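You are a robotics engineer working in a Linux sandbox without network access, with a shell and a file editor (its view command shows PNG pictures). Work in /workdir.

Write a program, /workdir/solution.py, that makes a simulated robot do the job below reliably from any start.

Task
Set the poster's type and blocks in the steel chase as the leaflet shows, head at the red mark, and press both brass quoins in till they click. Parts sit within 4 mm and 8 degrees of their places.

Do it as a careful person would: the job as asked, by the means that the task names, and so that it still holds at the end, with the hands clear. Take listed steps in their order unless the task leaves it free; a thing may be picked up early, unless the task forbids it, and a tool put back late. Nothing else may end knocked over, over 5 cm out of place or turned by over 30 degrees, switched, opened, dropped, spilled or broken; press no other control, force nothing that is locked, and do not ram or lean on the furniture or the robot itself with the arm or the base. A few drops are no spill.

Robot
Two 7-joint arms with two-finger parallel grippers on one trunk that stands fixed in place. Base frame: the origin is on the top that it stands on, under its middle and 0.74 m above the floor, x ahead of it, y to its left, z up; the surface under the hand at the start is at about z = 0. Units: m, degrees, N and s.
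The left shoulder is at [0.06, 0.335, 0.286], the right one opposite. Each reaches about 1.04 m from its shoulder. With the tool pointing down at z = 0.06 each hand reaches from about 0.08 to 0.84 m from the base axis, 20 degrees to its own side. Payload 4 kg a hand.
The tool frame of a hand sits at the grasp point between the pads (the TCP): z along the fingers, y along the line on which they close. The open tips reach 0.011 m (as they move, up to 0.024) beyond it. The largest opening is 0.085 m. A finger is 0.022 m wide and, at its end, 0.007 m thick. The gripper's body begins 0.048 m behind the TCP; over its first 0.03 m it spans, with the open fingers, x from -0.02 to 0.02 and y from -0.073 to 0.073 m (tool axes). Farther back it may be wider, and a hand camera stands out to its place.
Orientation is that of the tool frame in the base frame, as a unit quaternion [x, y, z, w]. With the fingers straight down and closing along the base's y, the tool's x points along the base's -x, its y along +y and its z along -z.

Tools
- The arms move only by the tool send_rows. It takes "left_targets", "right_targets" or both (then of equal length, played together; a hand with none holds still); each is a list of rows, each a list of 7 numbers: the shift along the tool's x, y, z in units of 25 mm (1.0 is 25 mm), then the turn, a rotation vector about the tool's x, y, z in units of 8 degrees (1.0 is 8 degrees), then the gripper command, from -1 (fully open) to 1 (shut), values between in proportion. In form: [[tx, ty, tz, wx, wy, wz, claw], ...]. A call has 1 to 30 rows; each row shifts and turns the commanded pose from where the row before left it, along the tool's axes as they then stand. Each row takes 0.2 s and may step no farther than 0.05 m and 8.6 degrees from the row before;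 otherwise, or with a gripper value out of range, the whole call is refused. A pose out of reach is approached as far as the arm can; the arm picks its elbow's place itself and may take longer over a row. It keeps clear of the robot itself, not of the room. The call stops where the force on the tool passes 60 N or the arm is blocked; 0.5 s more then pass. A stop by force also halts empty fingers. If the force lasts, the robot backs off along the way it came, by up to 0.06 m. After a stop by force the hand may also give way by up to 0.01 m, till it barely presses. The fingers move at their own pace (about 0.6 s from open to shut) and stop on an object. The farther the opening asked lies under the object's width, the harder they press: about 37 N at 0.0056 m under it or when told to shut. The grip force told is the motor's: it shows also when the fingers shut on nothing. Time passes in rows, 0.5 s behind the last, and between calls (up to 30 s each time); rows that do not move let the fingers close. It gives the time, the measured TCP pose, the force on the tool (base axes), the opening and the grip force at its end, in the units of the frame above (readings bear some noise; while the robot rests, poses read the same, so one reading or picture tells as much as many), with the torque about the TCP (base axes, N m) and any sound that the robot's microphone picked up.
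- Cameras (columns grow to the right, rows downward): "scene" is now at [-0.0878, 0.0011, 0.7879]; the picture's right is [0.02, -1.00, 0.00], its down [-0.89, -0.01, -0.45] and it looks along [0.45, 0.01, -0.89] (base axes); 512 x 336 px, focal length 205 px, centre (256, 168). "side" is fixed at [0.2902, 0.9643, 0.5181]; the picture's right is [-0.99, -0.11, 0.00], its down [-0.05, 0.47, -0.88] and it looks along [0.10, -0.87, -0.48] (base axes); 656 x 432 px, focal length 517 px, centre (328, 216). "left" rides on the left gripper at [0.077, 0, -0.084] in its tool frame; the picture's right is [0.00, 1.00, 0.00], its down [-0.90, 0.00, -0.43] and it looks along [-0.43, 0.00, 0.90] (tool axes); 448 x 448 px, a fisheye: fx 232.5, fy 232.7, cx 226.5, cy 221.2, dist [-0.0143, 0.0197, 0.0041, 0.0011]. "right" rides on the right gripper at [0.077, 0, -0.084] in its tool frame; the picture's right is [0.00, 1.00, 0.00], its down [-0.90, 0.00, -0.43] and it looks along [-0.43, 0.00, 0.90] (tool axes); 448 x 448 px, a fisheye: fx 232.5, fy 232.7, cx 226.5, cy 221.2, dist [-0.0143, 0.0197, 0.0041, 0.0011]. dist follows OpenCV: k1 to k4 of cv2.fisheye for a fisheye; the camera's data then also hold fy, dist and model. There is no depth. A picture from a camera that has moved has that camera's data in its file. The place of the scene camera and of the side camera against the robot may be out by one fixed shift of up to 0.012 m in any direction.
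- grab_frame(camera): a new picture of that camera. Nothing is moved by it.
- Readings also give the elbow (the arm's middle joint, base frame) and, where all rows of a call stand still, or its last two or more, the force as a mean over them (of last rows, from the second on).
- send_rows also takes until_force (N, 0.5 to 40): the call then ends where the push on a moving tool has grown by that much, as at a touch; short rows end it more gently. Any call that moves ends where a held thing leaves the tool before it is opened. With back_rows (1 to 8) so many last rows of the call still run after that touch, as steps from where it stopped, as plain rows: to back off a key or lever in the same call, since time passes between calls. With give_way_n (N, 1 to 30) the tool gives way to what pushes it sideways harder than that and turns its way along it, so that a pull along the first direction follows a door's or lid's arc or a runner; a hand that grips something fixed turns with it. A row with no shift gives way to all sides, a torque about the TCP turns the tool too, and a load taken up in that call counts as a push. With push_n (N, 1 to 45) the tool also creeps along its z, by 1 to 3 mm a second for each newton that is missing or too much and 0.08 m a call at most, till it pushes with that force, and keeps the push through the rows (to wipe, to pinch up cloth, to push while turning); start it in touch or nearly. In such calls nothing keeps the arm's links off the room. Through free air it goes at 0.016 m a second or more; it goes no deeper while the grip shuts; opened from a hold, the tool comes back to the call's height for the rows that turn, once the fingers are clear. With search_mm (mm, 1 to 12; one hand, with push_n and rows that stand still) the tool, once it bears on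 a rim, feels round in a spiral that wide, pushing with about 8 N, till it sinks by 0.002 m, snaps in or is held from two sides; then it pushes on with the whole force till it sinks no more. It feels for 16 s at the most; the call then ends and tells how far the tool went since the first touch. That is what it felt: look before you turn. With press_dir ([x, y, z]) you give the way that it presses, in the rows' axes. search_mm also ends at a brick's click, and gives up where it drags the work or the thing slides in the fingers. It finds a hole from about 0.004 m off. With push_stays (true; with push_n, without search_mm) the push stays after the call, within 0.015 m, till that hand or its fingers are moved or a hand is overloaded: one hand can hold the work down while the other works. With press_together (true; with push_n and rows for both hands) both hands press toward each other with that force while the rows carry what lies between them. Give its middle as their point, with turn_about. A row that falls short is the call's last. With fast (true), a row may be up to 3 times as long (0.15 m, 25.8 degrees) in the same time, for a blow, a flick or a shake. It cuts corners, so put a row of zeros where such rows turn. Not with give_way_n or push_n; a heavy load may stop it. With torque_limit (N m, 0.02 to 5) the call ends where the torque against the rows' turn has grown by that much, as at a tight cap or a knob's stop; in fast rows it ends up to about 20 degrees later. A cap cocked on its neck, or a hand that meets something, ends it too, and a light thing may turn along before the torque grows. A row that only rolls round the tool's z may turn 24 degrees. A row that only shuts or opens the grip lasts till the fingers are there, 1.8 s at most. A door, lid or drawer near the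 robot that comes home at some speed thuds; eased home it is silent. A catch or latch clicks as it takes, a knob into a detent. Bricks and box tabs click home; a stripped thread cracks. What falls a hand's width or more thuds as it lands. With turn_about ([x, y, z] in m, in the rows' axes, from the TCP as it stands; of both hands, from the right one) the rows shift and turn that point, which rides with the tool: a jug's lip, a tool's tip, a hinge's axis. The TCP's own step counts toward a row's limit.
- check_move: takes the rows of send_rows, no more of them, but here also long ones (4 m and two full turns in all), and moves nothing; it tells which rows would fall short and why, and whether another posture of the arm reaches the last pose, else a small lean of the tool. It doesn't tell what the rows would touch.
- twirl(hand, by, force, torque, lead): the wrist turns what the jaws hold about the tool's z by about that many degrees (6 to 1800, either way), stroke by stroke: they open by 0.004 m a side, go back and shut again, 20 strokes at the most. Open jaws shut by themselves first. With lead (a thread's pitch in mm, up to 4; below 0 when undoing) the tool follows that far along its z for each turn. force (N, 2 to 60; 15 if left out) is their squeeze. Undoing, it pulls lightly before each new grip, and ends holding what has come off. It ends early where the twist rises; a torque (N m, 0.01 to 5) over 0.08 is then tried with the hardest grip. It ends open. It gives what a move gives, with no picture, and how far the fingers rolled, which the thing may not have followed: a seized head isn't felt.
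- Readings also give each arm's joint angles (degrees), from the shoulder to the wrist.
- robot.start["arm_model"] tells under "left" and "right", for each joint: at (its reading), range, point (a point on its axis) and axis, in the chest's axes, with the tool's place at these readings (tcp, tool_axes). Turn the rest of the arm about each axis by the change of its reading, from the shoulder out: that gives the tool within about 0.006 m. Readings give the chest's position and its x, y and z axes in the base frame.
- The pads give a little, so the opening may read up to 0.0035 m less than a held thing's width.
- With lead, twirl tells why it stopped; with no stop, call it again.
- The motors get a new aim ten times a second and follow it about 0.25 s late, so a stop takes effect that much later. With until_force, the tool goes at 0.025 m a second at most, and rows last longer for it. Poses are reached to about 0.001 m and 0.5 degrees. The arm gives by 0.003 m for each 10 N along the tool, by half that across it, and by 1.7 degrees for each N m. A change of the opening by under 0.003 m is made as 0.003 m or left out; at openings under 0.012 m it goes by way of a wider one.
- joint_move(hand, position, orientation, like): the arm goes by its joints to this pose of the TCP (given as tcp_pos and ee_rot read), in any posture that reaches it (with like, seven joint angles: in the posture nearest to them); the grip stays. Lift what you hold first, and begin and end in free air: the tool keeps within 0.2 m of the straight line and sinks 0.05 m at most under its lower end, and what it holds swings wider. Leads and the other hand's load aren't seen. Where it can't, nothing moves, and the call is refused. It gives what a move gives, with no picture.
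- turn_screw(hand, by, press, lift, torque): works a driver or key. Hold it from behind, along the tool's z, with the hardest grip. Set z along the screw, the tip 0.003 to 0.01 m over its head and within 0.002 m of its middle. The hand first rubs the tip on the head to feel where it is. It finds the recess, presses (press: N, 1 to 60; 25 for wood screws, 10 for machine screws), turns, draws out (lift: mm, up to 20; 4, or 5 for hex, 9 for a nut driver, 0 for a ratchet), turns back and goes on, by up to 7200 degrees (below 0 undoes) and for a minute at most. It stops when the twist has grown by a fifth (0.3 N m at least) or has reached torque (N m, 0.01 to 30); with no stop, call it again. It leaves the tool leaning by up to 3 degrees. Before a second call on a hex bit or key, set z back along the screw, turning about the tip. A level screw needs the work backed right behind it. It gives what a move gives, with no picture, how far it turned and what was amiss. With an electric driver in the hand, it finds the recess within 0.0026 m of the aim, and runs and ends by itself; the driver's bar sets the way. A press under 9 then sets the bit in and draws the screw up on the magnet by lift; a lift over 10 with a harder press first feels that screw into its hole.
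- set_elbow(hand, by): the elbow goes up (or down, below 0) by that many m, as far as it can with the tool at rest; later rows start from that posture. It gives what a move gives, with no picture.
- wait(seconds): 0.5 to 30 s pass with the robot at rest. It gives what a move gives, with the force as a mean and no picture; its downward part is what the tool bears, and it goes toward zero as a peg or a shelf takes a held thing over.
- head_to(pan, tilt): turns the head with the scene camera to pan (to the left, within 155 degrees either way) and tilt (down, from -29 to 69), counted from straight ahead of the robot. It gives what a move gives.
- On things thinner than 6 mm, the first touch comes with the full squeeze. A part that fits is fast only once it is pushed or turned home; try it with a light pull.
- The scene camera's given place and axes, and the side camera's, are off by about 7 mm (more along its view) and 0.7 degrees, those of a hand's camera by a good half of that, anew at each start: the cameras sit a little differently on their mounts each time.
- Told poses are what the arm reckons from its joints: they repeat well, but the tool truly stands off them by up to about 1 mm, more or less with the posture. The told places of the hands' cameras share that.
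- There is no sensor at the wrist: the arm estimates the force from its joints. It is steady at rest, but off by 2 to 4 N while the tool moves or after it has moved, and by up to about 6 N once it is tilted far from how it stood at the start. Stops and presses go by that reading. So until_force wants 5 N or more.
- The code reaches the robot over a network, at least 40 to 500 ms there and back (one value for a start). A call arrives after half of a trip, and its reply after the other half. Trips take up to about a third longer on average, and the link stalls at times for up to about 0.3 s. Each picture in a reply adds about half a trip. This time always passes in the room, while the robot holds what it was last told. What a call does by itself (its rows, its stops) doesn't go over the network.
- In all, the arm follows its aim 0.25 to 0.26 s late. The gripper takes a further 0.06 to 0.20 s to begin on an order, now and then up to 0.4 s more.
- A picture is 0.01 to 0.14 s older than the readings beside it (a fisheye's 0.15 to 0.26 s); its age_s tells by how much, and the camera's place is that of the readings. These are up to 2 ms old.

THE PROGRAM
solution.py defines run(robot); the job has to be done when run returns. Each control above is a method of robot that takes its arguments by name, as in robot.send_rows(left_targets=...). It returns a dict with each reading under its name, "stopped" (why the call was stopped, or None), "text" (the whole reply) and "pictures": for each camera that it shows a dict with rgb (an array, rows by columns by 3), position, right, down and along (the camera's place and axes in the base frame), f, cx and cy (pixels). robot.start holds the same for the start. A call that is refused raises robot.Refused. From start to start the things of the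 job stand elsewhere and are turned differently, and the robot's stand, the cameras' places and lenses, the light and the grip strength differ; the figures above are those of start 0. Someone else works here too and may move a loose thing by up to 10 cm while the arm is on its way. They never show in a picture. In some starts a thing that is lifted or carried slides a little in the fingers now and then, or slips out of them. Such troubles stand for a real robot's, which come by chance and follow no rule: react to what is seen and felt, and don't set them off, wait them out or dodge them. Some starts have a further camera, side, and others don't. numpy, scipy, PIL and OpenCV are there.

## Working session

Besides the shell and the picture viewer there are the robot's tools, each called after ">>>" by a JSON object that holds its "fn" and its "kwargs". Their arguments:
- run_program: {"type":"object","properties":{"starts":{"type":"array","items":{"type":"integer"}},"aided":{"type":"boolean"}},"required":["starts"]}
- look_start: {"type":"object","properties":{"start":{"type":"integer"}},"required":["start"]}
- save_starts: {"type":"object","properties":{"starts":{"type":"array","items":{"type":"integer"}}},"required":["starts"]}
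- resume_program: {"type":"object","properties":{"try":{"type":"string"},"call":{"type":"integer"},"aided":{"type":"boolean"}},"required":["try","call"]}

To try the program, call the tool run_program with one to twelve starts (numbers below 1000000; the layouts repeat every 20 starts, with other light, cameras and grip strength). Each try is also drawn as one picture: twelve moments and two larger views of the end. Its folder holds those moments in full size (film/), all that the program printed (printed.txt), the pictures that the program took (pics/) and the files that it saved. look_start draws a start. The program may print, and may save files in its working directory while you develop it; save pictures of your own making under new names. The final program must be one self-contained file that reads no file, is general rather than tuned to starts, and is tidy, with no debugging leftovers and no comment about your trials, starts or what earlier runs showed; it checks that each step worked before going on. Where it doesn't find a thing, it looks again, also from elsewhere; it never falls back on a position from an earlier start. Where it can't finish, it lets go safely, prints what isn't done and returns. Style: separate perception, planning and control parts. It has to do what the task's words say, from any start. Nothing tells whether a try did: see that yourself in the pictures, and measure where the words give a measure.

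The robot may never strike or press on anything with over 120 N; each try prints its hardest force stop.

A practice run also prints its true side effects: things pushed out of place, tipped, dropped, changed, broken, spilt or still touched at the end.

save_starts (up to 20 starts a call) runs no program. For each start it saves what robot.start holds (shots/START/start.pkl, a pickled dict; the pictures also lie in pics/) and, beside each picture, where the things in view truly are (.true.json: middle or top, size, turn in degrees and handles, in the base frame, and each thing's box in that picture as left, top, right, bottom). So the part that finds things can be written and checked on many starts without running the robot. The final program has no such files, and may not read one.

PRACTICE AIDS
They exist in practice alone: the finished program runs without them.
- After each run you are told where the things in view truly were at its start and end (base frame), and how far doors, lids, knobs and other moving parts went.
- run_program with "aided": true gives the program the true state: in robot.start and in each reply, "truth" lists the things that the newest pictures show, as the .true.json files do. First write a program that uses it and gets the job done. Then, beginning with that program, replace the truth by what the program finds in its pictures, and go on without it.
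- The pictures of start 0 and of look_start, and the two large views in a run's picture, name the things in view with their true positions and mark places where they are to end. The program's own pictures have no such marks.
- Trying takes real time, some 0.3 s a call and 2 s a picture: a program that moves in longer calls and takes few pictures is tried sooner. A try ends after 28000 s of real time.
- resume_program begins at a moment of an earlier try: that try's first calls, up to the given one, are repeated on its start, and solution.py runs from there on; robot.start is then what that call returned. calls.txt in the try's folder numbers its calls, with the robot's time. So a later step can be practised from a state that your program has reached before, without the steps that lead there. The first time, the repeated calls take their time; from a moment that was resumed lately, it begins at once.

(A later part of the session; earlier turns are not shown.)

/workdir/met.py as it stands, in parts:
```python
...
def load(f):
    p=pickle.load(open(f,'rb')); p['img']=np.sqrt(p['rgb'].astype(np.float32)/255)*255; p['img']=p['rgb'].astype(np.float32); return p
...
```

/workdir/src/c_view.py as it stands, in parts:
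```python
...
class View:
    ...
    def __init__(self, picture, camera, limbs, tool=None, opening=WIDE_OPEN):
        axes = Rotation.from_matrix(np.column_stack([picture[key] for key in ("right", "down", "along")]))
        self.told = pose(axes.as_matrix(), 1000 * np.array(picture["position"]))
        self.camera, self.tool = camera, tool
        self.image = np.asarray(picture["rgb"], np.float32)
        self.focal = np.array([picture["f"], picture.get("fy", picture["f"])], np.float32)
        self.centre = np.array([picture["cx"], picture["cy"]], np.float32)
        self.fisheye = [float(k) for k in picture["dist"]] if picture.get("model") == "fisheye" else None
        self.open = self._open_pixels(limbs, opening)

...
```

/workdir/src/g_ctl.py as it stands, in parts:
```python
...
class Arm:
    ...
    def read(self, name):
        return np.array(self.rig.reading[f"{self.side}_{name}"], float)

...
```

```bash
cd /workdir && for d in runs/007_*; do echo $d; grep -E "CAL|short|no view|force" $d/log.txt | sed 's/np.float32//g' | cut -c1-170; done; python3 -c "
import pickle
d=pickle.load(open('runs/007_start20/survey.pkl','rb'))
print(len(d)); print(d[0][5]); print(d[0][0].keys())
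"; ls runs/007_start20; cat runs/007_start20/calls.txt | head -5 | cut -c1-200
```

```text
runs/007_start20
CAL [ 1.4   2.69  2.89 -0.29  0.45 -0.24] [370.45932238  80.17304313  10.39338344] -89.96031108373116 [((1.0), 850), ((1.0), 551), ((1.0), 736)] 8.187283039093018
CAL [-0.71 -0.25  5.74  0.66  0.41 -0.18] [370.74056645  79.06425329  10.41554403] -89.72195726903212 [((0.97411764), 850), ((0.9826087), 575), ((0.9877451), 816)] 8.7961
runs/007_start21
CAL [-2.09 -6.09  0.49 -0.06  0.01  0.36] [371.60969947  28.61663572  10.4560914 ] -90.0834592631466 [((0.99764705), 850), ((0.9984733), 655), ((1.0), 850)] 9.11407184600
CAL [ 1.58 -5.58  0.99  0.28 -0.29  0.4 ] [371.71763585  28.46137596  10.65070125] -89.9807236231978 [((1.0), 850), ((0.9965928), 587), ((1.0), 850)] 9.082281112670898
runs/007_start23
CAL [-1.23 -1.41 -6.67  0.05  0.26  0.29] [369.52988067  80.23771378  10.17724539] -90.1641130146774 [((0.98470587), 850), ((1.0), 638), ((0.98), 850)] 5.4852094650268555
CAL [ 0.65 -3.    5.56  0.15 -0.52  0.04] [369.69592477  80.4348317   10.15860558] -90.25925306701113 [((0.9917647), 850), ((0.99825174), 572), ((0.99634594), 821)] 5.258
runs/007_start24
CAL [ 0.14 -1.28  1.47 -0.15  0.12  0.11] [319.84475295  29.87174684  10.34631354] -90.00731883273282 [((1.0), 850), ((1.0), 621), ((1.0), 795)] 10.97347617149353
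CAL [-1.33 -2.22 -5.29 -0.14  0.22  0.23] [319.4746232   29.8979917   10.41184807] -90.12194284164563 [((0.9870588), 850), ((0.9894737), 665), ((0.9929412), 850)] 7.04616
runs/007_start25
CAL [ 2.62 -4.67  7.29 -0.31  0.17  0.15] [370.37053015 -19.88215479  10.36353822] -90.09706699848321 [((0.9929412), 850), ((1.0), 571), ((0.99873894), 793)] 3.8277988433
CAL [ 3.04  2.59 -5.08  0.27 -0.35  0.16] [369.77839728 -19.54784534   9.18176595] -89.9995142015852 [((0.9882353), 850), ((1.0), 665), ((0.99058825), 850)] 11.3030142784
runs/007_start26
CAL [-1.15  0.18 -8.51  0.24 -0.16 -0.34] [369.37563045 -20.29011708   9.73820746] -89.98556405860317 [((0.9823529), 850), ((0.9984), 625), ((0.9917647), 850)] 11.8390796
CAL [-0.39 -2.57  0.6  -0.13  0.25 -0.22] [369.80902978 -20.54555161  10.58592173] -89.97590399499545 [((1.0), 850), ((1.0), 583), ((0.9988235), 850)] 6.624882936477661
runs/007_start27
CAL [-1.72 -2.42  9.35  0.22  0.2   0.17] [ 385.98086676 -137.19424772   10.1463321 ] -87.48849636434755 [((0.97764707), 850), ((1.0), 524), ((0.99250937), 801)] 7.159389
CAL [ 0.92 -2.64  0.11  0.1   0.31 -0.49] [ 385.1269029  -136.65367658   10.16142294] -86.68320820572069 [((0.98579884), 845), ((0.9969651), 659), ((0.9855769), 832)] 9.1
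runs/007_start30
CAL [ 0.5   5.07  3.86  0.34  0.14 -0.15] [320.03215725 -70.09633338  10.28095852] -90.11574614645407 [((1.0), 850), ((0.99488926), 587), ((1.0), 850)] 11.775394439697266
CAL [ 2.9   0.46 -7.01 -0.38 -0.14 -0.13] [319.99005225 -69.95486865   9.9328697 ] -90.06362758745387 [((0.9988235), 850), ((0.9970015), 667), ((0.99764705), 850)] 9.7282
runs/007_start35
CAL [ 0.68 -2.62 -0.31 -0.19 -0.1  -0.05] [369.45010921  29.36941509  10.49776958] -90.03545027179533 [((1.0), 850), ((1.0), 603), ((0.9988235), 850)] 11.689771175384521
CAL [ 1.67 -5.58 -2.75  0.1  -0.59  0.14] [369.89901182  29.81550697  10.04687631] -89.98476643381602 [((0.9988235), 850), ((1.0), 605), ((0.9964706), 850)] 6.66116929054
runs/007_start36
CAL [-2.92 -4.09  1.3  -0.12  0.16  0.23] [370.05432288 -20.46381476  10.03918502] -90.3213651657625 [((0.9823529), 850), ((1.0), 596), ((0.99058825), 850)] 10.2183136940
CAL [ 0.75 -0.82  2.94  0.01 -0.23  0.2 ] [369.97890966 -19.93523097  10.21627147] -89.83695888206334 [((1.0), 844), ((1.0), 580), ((0.9988235), 850)] 5.749046564102173
runs/007_start38
CAL [-1.19 -3.19 -2.75 -0.3  -0.16 -0.14] [ 369.99267543 -120.01226746   10.50017271] -90.09893227359407 [((0.99764705), 850), ((1.0), 557), ((0.99882215), 849)] 11.42479
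CAL [-3.28  0.29  4.52  0.21  0.18  0.27] [ 370.25192628 -119.68109839    9.79999091] -90.10848541822065 [((0.9964413), 843), ((1.0), 622), ((0.99390244), 820)] 3.9882843
runs/007_start39
CAL [ 1.28  0.34 -8.4  -0.02 -0.14  0.22] [369.85099736  30.49674349  10.21154259] -90.11881413276602 [((0.9988235), 850), ((0.99842024), 633), ((1.0), 825)] 10.841858386
CAL [ 2.57  0.45 -2.23  0.03  0.19  0.18] [369.54058044  29.78143746  10.24579093] -90.43226658736684 [((0.9870588), 850), ((1.0), 594), ((0.98900664), 850)] 7.1561579704
19
[{'name': 'steel chase', 'centre': [0.37, 0.08, 0.014], 'size': [0.185, 0.221, 0.016], 'yaw': -90.0, 'tilt': 0, 'foot_top_z': [0.006, 0.022]}, {'name': 'wood letter p', 'centre': [0.37, 0.305, 0.018], 'size': [0.032, 0.04, 0.023], 'yaw': -84.0, 'tilt': 0, 'foot_top_z': [0.006, 0.029]}, {'name': 'wood letter r', 'centre': [0.132, 0.257, 0.012], 'size': [0.035, 0.04, 0.023], 'yaw': -167.0, 'tilt': 0, 'foot_top_z': [0.0, 0.023]}, {'name': 'wood letter i', 'centre': [0.315, 0.372, 0.018], 'size': [0.019, 0.04, 0.023], 'yaw': -41.0, 'tilt': 0, 'foot_top_z': [0.006, 0.029]}, {'name': 'wood letter n', 'centre': [0.465, 0.305, 0.018], 'size': [0.039, 0.04, 0.023], 'yaw': -97.0, 'tilt': 0, 'foot_top_z': [0.006, 0.029]}, {'name': 'wood letter t', 'centre': [0.491, 0.504, 0.018], 'size': [0.034, 0.04, 0.023], 'yaw': 44.0, 'tilt': 0, 'foot_top_z': [0.006, 0.029]}, {'name': 'long spacing stick', 'centre': [0.48, -0.13, 0.013], 'size': [0.159, 0.014, 0.014], 'yaw': -89.0, 'tilt': 0, 'foot_top_z': [0.006, 0.02]}, {'name': 'fern picture block', 'centre': [0.216, -0.088, 0.017], 'size': [0.072, 0.054, 0.023], 'yaw': -164.0, 'tilt': 8, 'foot_top_z': [0.0, 0.035]}, {'name': 'short spacing stick', 'centre': [0.318, -0.326, 0.013], 'size': [0.015, 0.054, 0.014], 'yaw':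 -160.0, 'tilt': 0, 'foot_top_z': [0.006, 0.02]}, {'name': 'fish picture block', 'centre': [0.235, -0.192, 0.018], 'size': [0.072, 0.054, 0.023], 'yaw': 113.0, 'tilt': 0, 'foot_top_z': [0.006, 0.029]}, {'name': 'long spacing stick', 'centre': [0.422, -0.13, 0.013], 'size': [0.159, 0.014, 0.014], 'yaw': -92.0, 'tilt': 0, 'foot_top_z': [0.006, 0.02]}, {'name': 'star ornament', 'centre': [0.43, 0.365, 0.018], 'size': [0.021, 0.04, 0.023], 'yaw': -36.0, 'tilt': 0, 'foot_top_z': [0.006, 0.029]}, {'name': 'wood letter s', 'centre': [0.241, 0.234, 0.018], 'size': [0.028, 0.04, 0.023], 'yaw': -164.0, 'tilt': 0, 'foot_top_z': [0.006, 0.029]}, {'name': 'wood letter a', 'centre': [0.443, 0.224, 0.018], 'size': [0.036, 0.04, 0.023], 'yaw': 111.0, 'tilt': 0, 'foot_top_z': [0.006, 0.029]}, {'name': 'wood letter l', 'centre': [0.37, 0.23, 0.018], 'size': [0.025, 0.04, 0.023], 'yaw': -93.0, 'tilt': 0, 'foot_top_z': [0.006, 0.029]}, {'name': 'wood letter e', 'centre': [0.37, 0.38, 0.018], 'size': [0.026, 0.04, 0.023], 'yaw': -99.0, 'tilt': 0, 'foot_top_z': [0.006, 0.029]}]
dict_keys(['position', 'right', 'down', 'along', 'f', 'cx', 'cy', 'age_s', 'rgb'])
calls.txt
film
film.png
log.txt
pics
printed.txt
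solution.py
survey.pkl
1 0.1 s grab_frame
2 6.3 s send_rows
3 11.2 s send_rows
4 15.4 s send_rows
5 19.6 s send_rows
```

```bash
cd /workdir && cat > dev.py <<'E'
import pickle,glob,time,sys
def load(*names):
    g={}
    for n in names: exec(compile(open(f'/workdir/src/{n}.py').read(),f'src/{n}.py','exec'),g)
    return g
E
python3 -c "
import pickle,numpy as np,cv2
d=pickle.load(open('runs/007_start20/survey.pkl','rb'))
im=[x[0]['rgb'] for x in d]
a=np.vstack([np.hstack(im[4:7]),np.hstack(im[7:10]),np.hstack([im[13],im[14],im[15]])])
cv2.imwrite('v/a.png',a[...,::-1])
"
```

```text
(no output)
```

View /workdir/v/a.png

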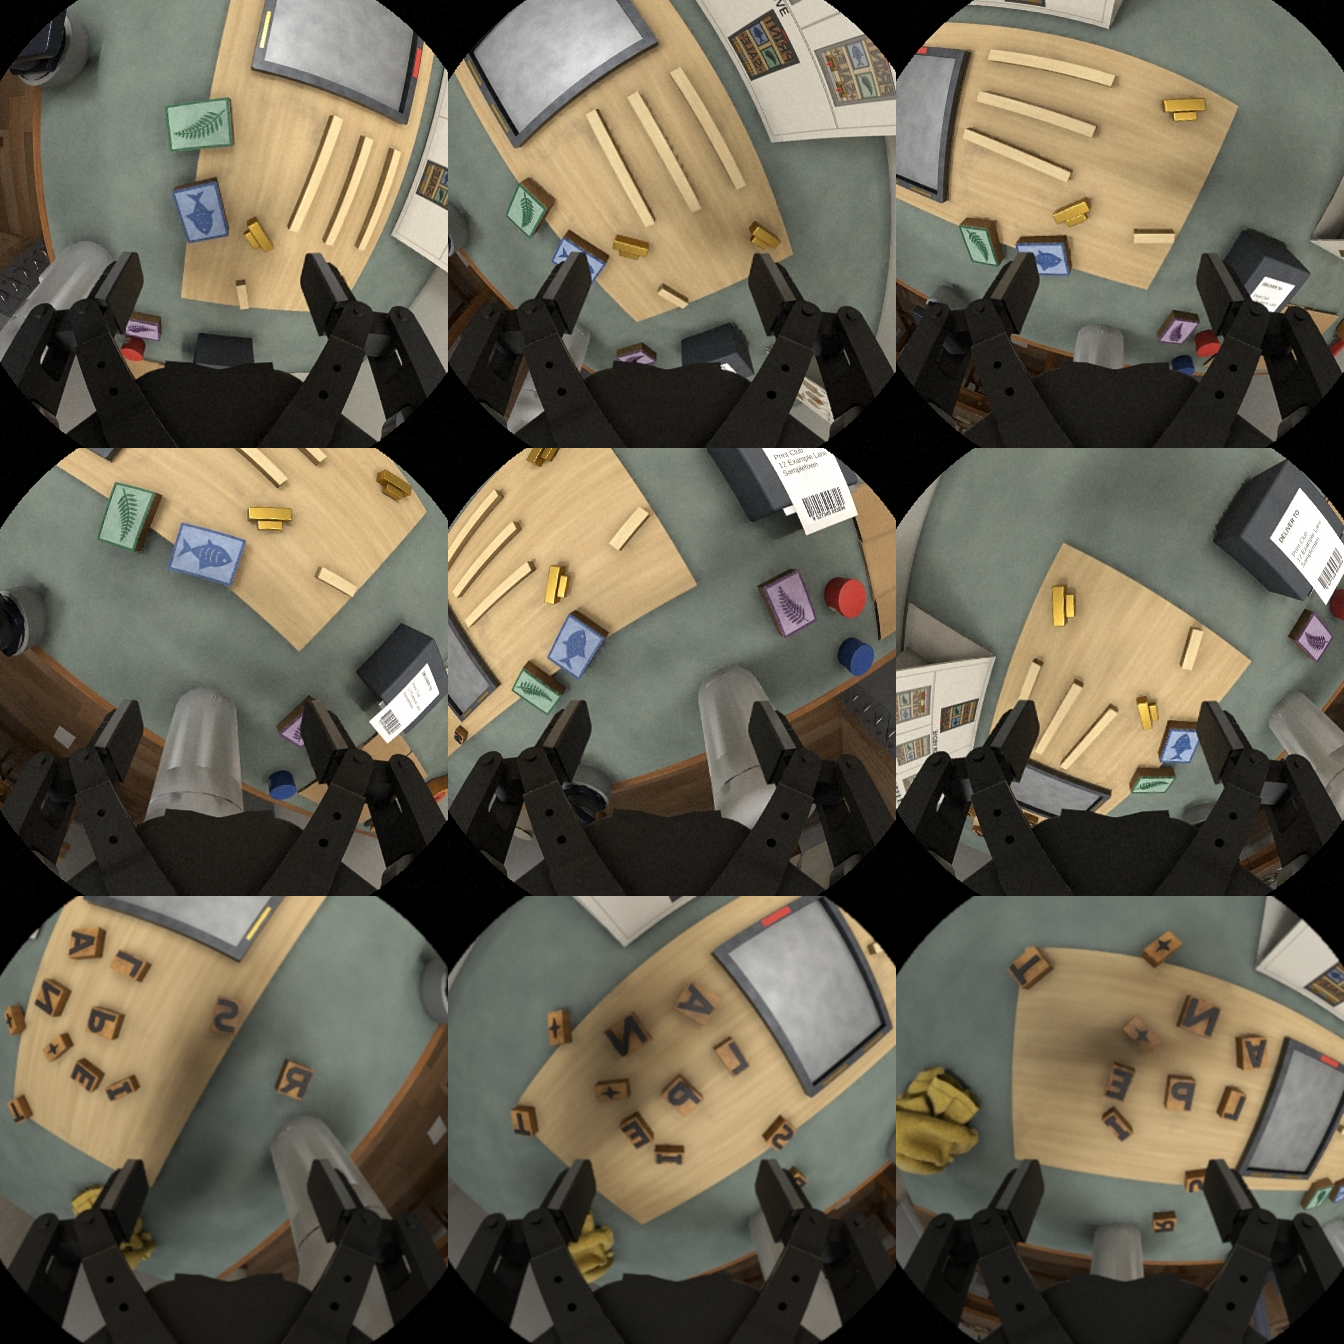

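```bash
cd /workdir && python3 -c "
import pickle,numpy as np,cv2,glob
ims=[]
for f in sorted(glob.glob('runs/007_*/survey.pkl')):
    d=pickle.load(open(f,'rb'))
    ims+= [d[6][0]['rgb'][:330,20:428],d[15][0]['rgb'][:330,20:428]]
a=np.vstack([np.hstack(ims[i:i+4]) for i in range(0,24,4)])
cv2.imwrite('v/a.png',a[...,::-1])
"
```

```text
(no output)
```

View /workdir/v/a.png

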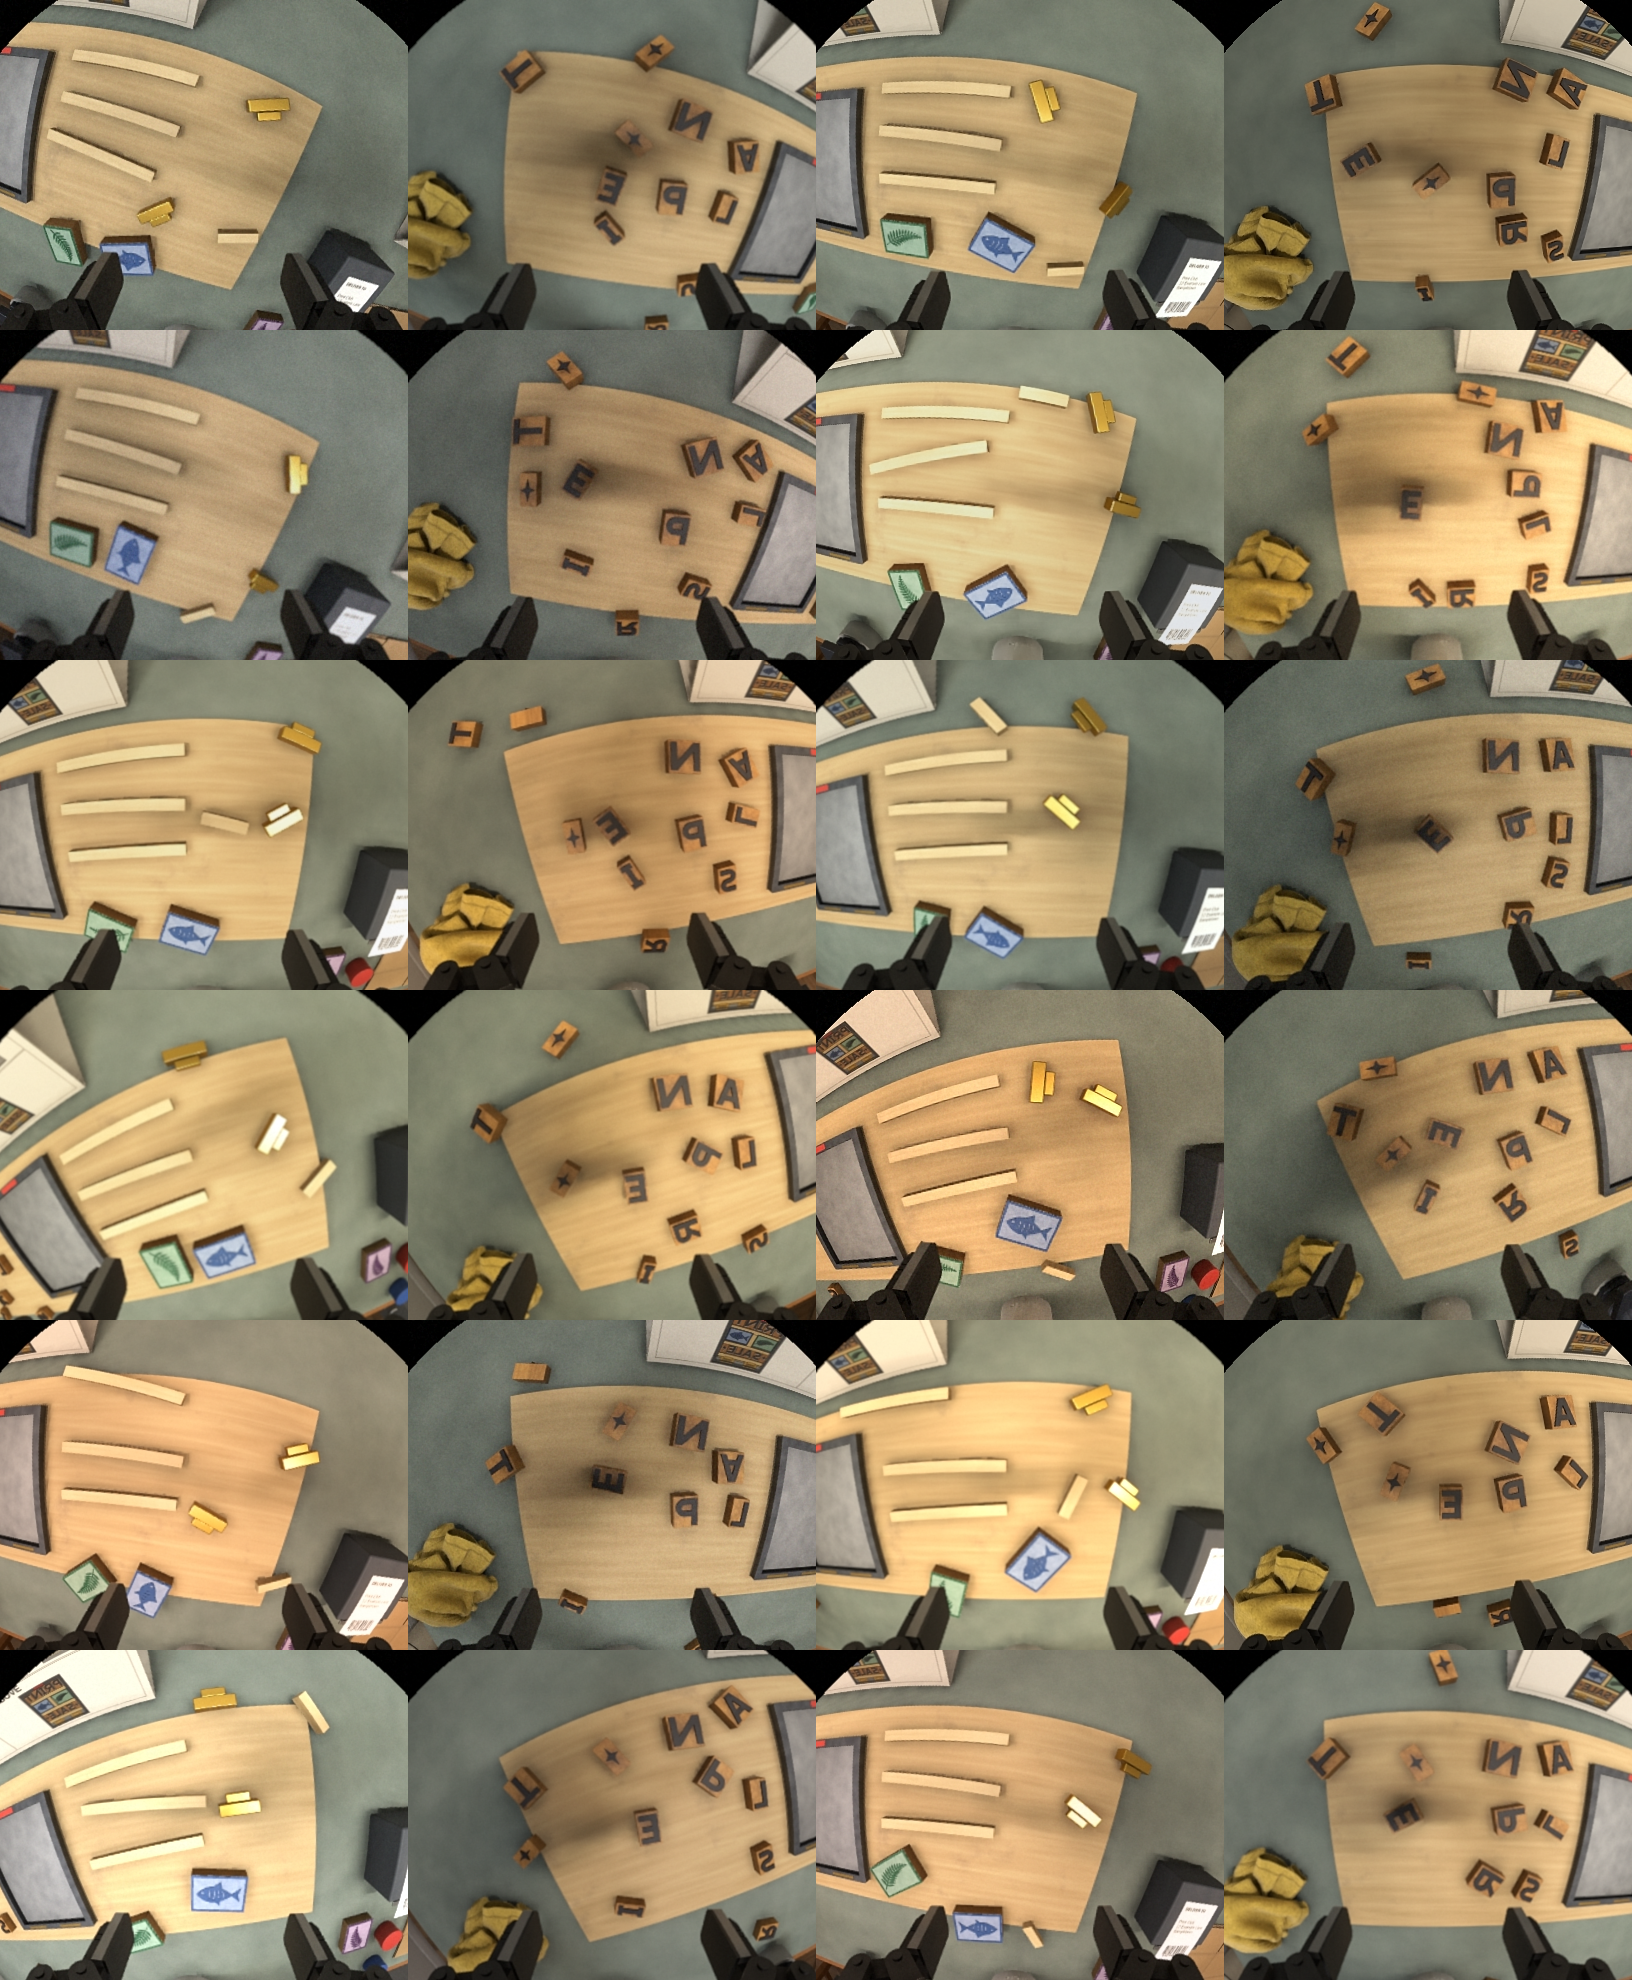

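```bash
cd /workdir && ls runs/003_start0 runs/004_start0 v | head -100; python3 -c "
import pickle,numpy as np,cv2,glob
ims=[]
for f in sorted(glob.glob('runs/003_start0/leaf*.pkl')):
    d=pickle.load(open(f,'rb')); print(f,type(d), list(d.keys()) if isinstance(d,dict) else len(d))
"
```

```text
runs/003_start0:
calls.txt
film
film.png
leaf0.pkl
leaf1.pkl
leaf10.pkl
leaf11.pkl
leaf12.pkl
leaf13.pkl
leaf14.pkl
leaf2.pkl
leaf3.pkl
leaf4.pkl
leaf5.pkl
leaf6.pkl
leaf7.pkl
leaf8.pkl
leaf9.pkl
pics
printed.txt
solution.py

runs/004_start0:
calls.txt
film
film.png
pics
printed.txt
q1.pkl
q2.pkl
q3.pkl
q4.pkl
q5.pkl
q6.pkl
q7.pkl
q8.pkl
solution.py

v:
a.png
face_a.npy
face_e.npy
face_fern.npy
face_fish.npy
face_i.npy
face_l.npy
face_n.npy
face_p.npy
face_r.npy
face_s.npy
face_star.npy
face_t.npy
leafA.png
leafB.png
scene0.png
scene1.png
scene2.png
scene3.png
scene4.png
scene_all.png
runs/003_start0/leaf0.pkl <class 'dict'> ['position', 'right', 'down', 'along', 'f', 'cx', 'cy', 'fy', 'dist', 'model', 'age_s', 'rgb', 'truth', 'tcp', 'R']
runs/003_start0/leaf1.pkl <class 'dict'> ['position', 'right', 'down', 'along', 'f', 'cx', 'cy', 'fy', 'dist', 'model', 'age_s', 'rgb', 'truth', 'tcp', 'R']
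runs/003_start0/leaf10.pkl <class 'dict'> ['position', 'right', 'down', 'along', 'f', 'cx', 'cy', 'fy', 'dist', 'model', 'age_s', 'rgb', 'truth', 'tcp', 'R']
runs/003_start0/leaf11.pkl <class 'dict'> ['position', 'right', 'down', 'along', 'f', 'cx', 'cy', 'fy', 'dist', 'model', 'age_s', 'rgb', 'truth', 'tcp', 'R']
runs/003_start0/leaf12.pkl <class 'dict'> ['position', 'right', 'down', 'along', 'f', 'cx', 'cy', 'fy', 'dist', 'model', 'age_s', 'rgb', 'truth', 'tcp', 'R']
runs/003_start0/leaf13.pkl <class 'dict'> ['position', 'right', 'down', 'along', 'f', 'cx', 'cy', 'fy', 'dist', 'model', 'age_s', 'rgb', 'truth', 'tcp', 'R']
runs/003_start0/leaf14.pkl <class 'dict'> ['position', 'right', 'down', 'along', 'f', 'cx', 'cy', 'fy', 'dist', 'model', 'age_s', 'rgb', 'truth', 'tcp', 'R']
runs/003_start0/leaf2.pkl <class 'dict'> ['position', 'right', 'down', 'along', 'f', 'cx', 'cy', 'fy', 'dist', 'model', 'age_s', 'rgb', 'truth', 'tcp', 'R']
runs/003_start0/leaf3.pkl <class 'dict'> ['position', 'right', 'down', 'along', 'f', 'cx', 'cy', 'fy', 'dist', 'model', 'age_s', 'rgb', 'truth', 'tcp', 'R']
runs/003_start0/leaf4.pkl <class 'dict'> ['position', 'right', 'down', 'along', 'f', 'cx', 'cy', 'fy', 'dist', 'model', 'age_s', 'rgb', 'truth', 'tcp', 'R']
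runs/003_start0/leaf5.pkl <class 'dict'> ['position', 'right', 'down', 'along', 'f', 'cx', 'cy', 'fy', 'dist', 'model', 'age_s', 'rgb', 'truth', 'tcp', 'R']
runs/003_start0/leaf6.pkl <class 'dict'> ['position', 'right', 'down', 'along', 'f', 'cx', 'cy', 'fy', 'dist', 'model', 'age_s', 'rgb', 'truth', 'tcp', 'R']
runs/003_start0/leaf7.pkl <class 'dict'> ['position', 'right', 'down', 'along', 'f', 'cx', 'cy', 'fy', 'dist', 'model', 'age_s', 'rgb', 'truth', 'tcp', 'R']
runs/003_start0/leaf8.pkl <class 'dict'> ['position', 'right', 'down', 'along', 'f', 'cx', 'cy', 'fy', 'dist', 'model', 'age_s', 'rgb', 'truth', 'tcp', 'R']
runs/003_start0/leaf9.pkl <class 'dict'> ['position', 'right', 'down', 'along', 'f', 'cx', 'cy', 'fy', 'dist', 'model', 'age_s', 'rgb', 'truth', 'tcp', 'R']
```

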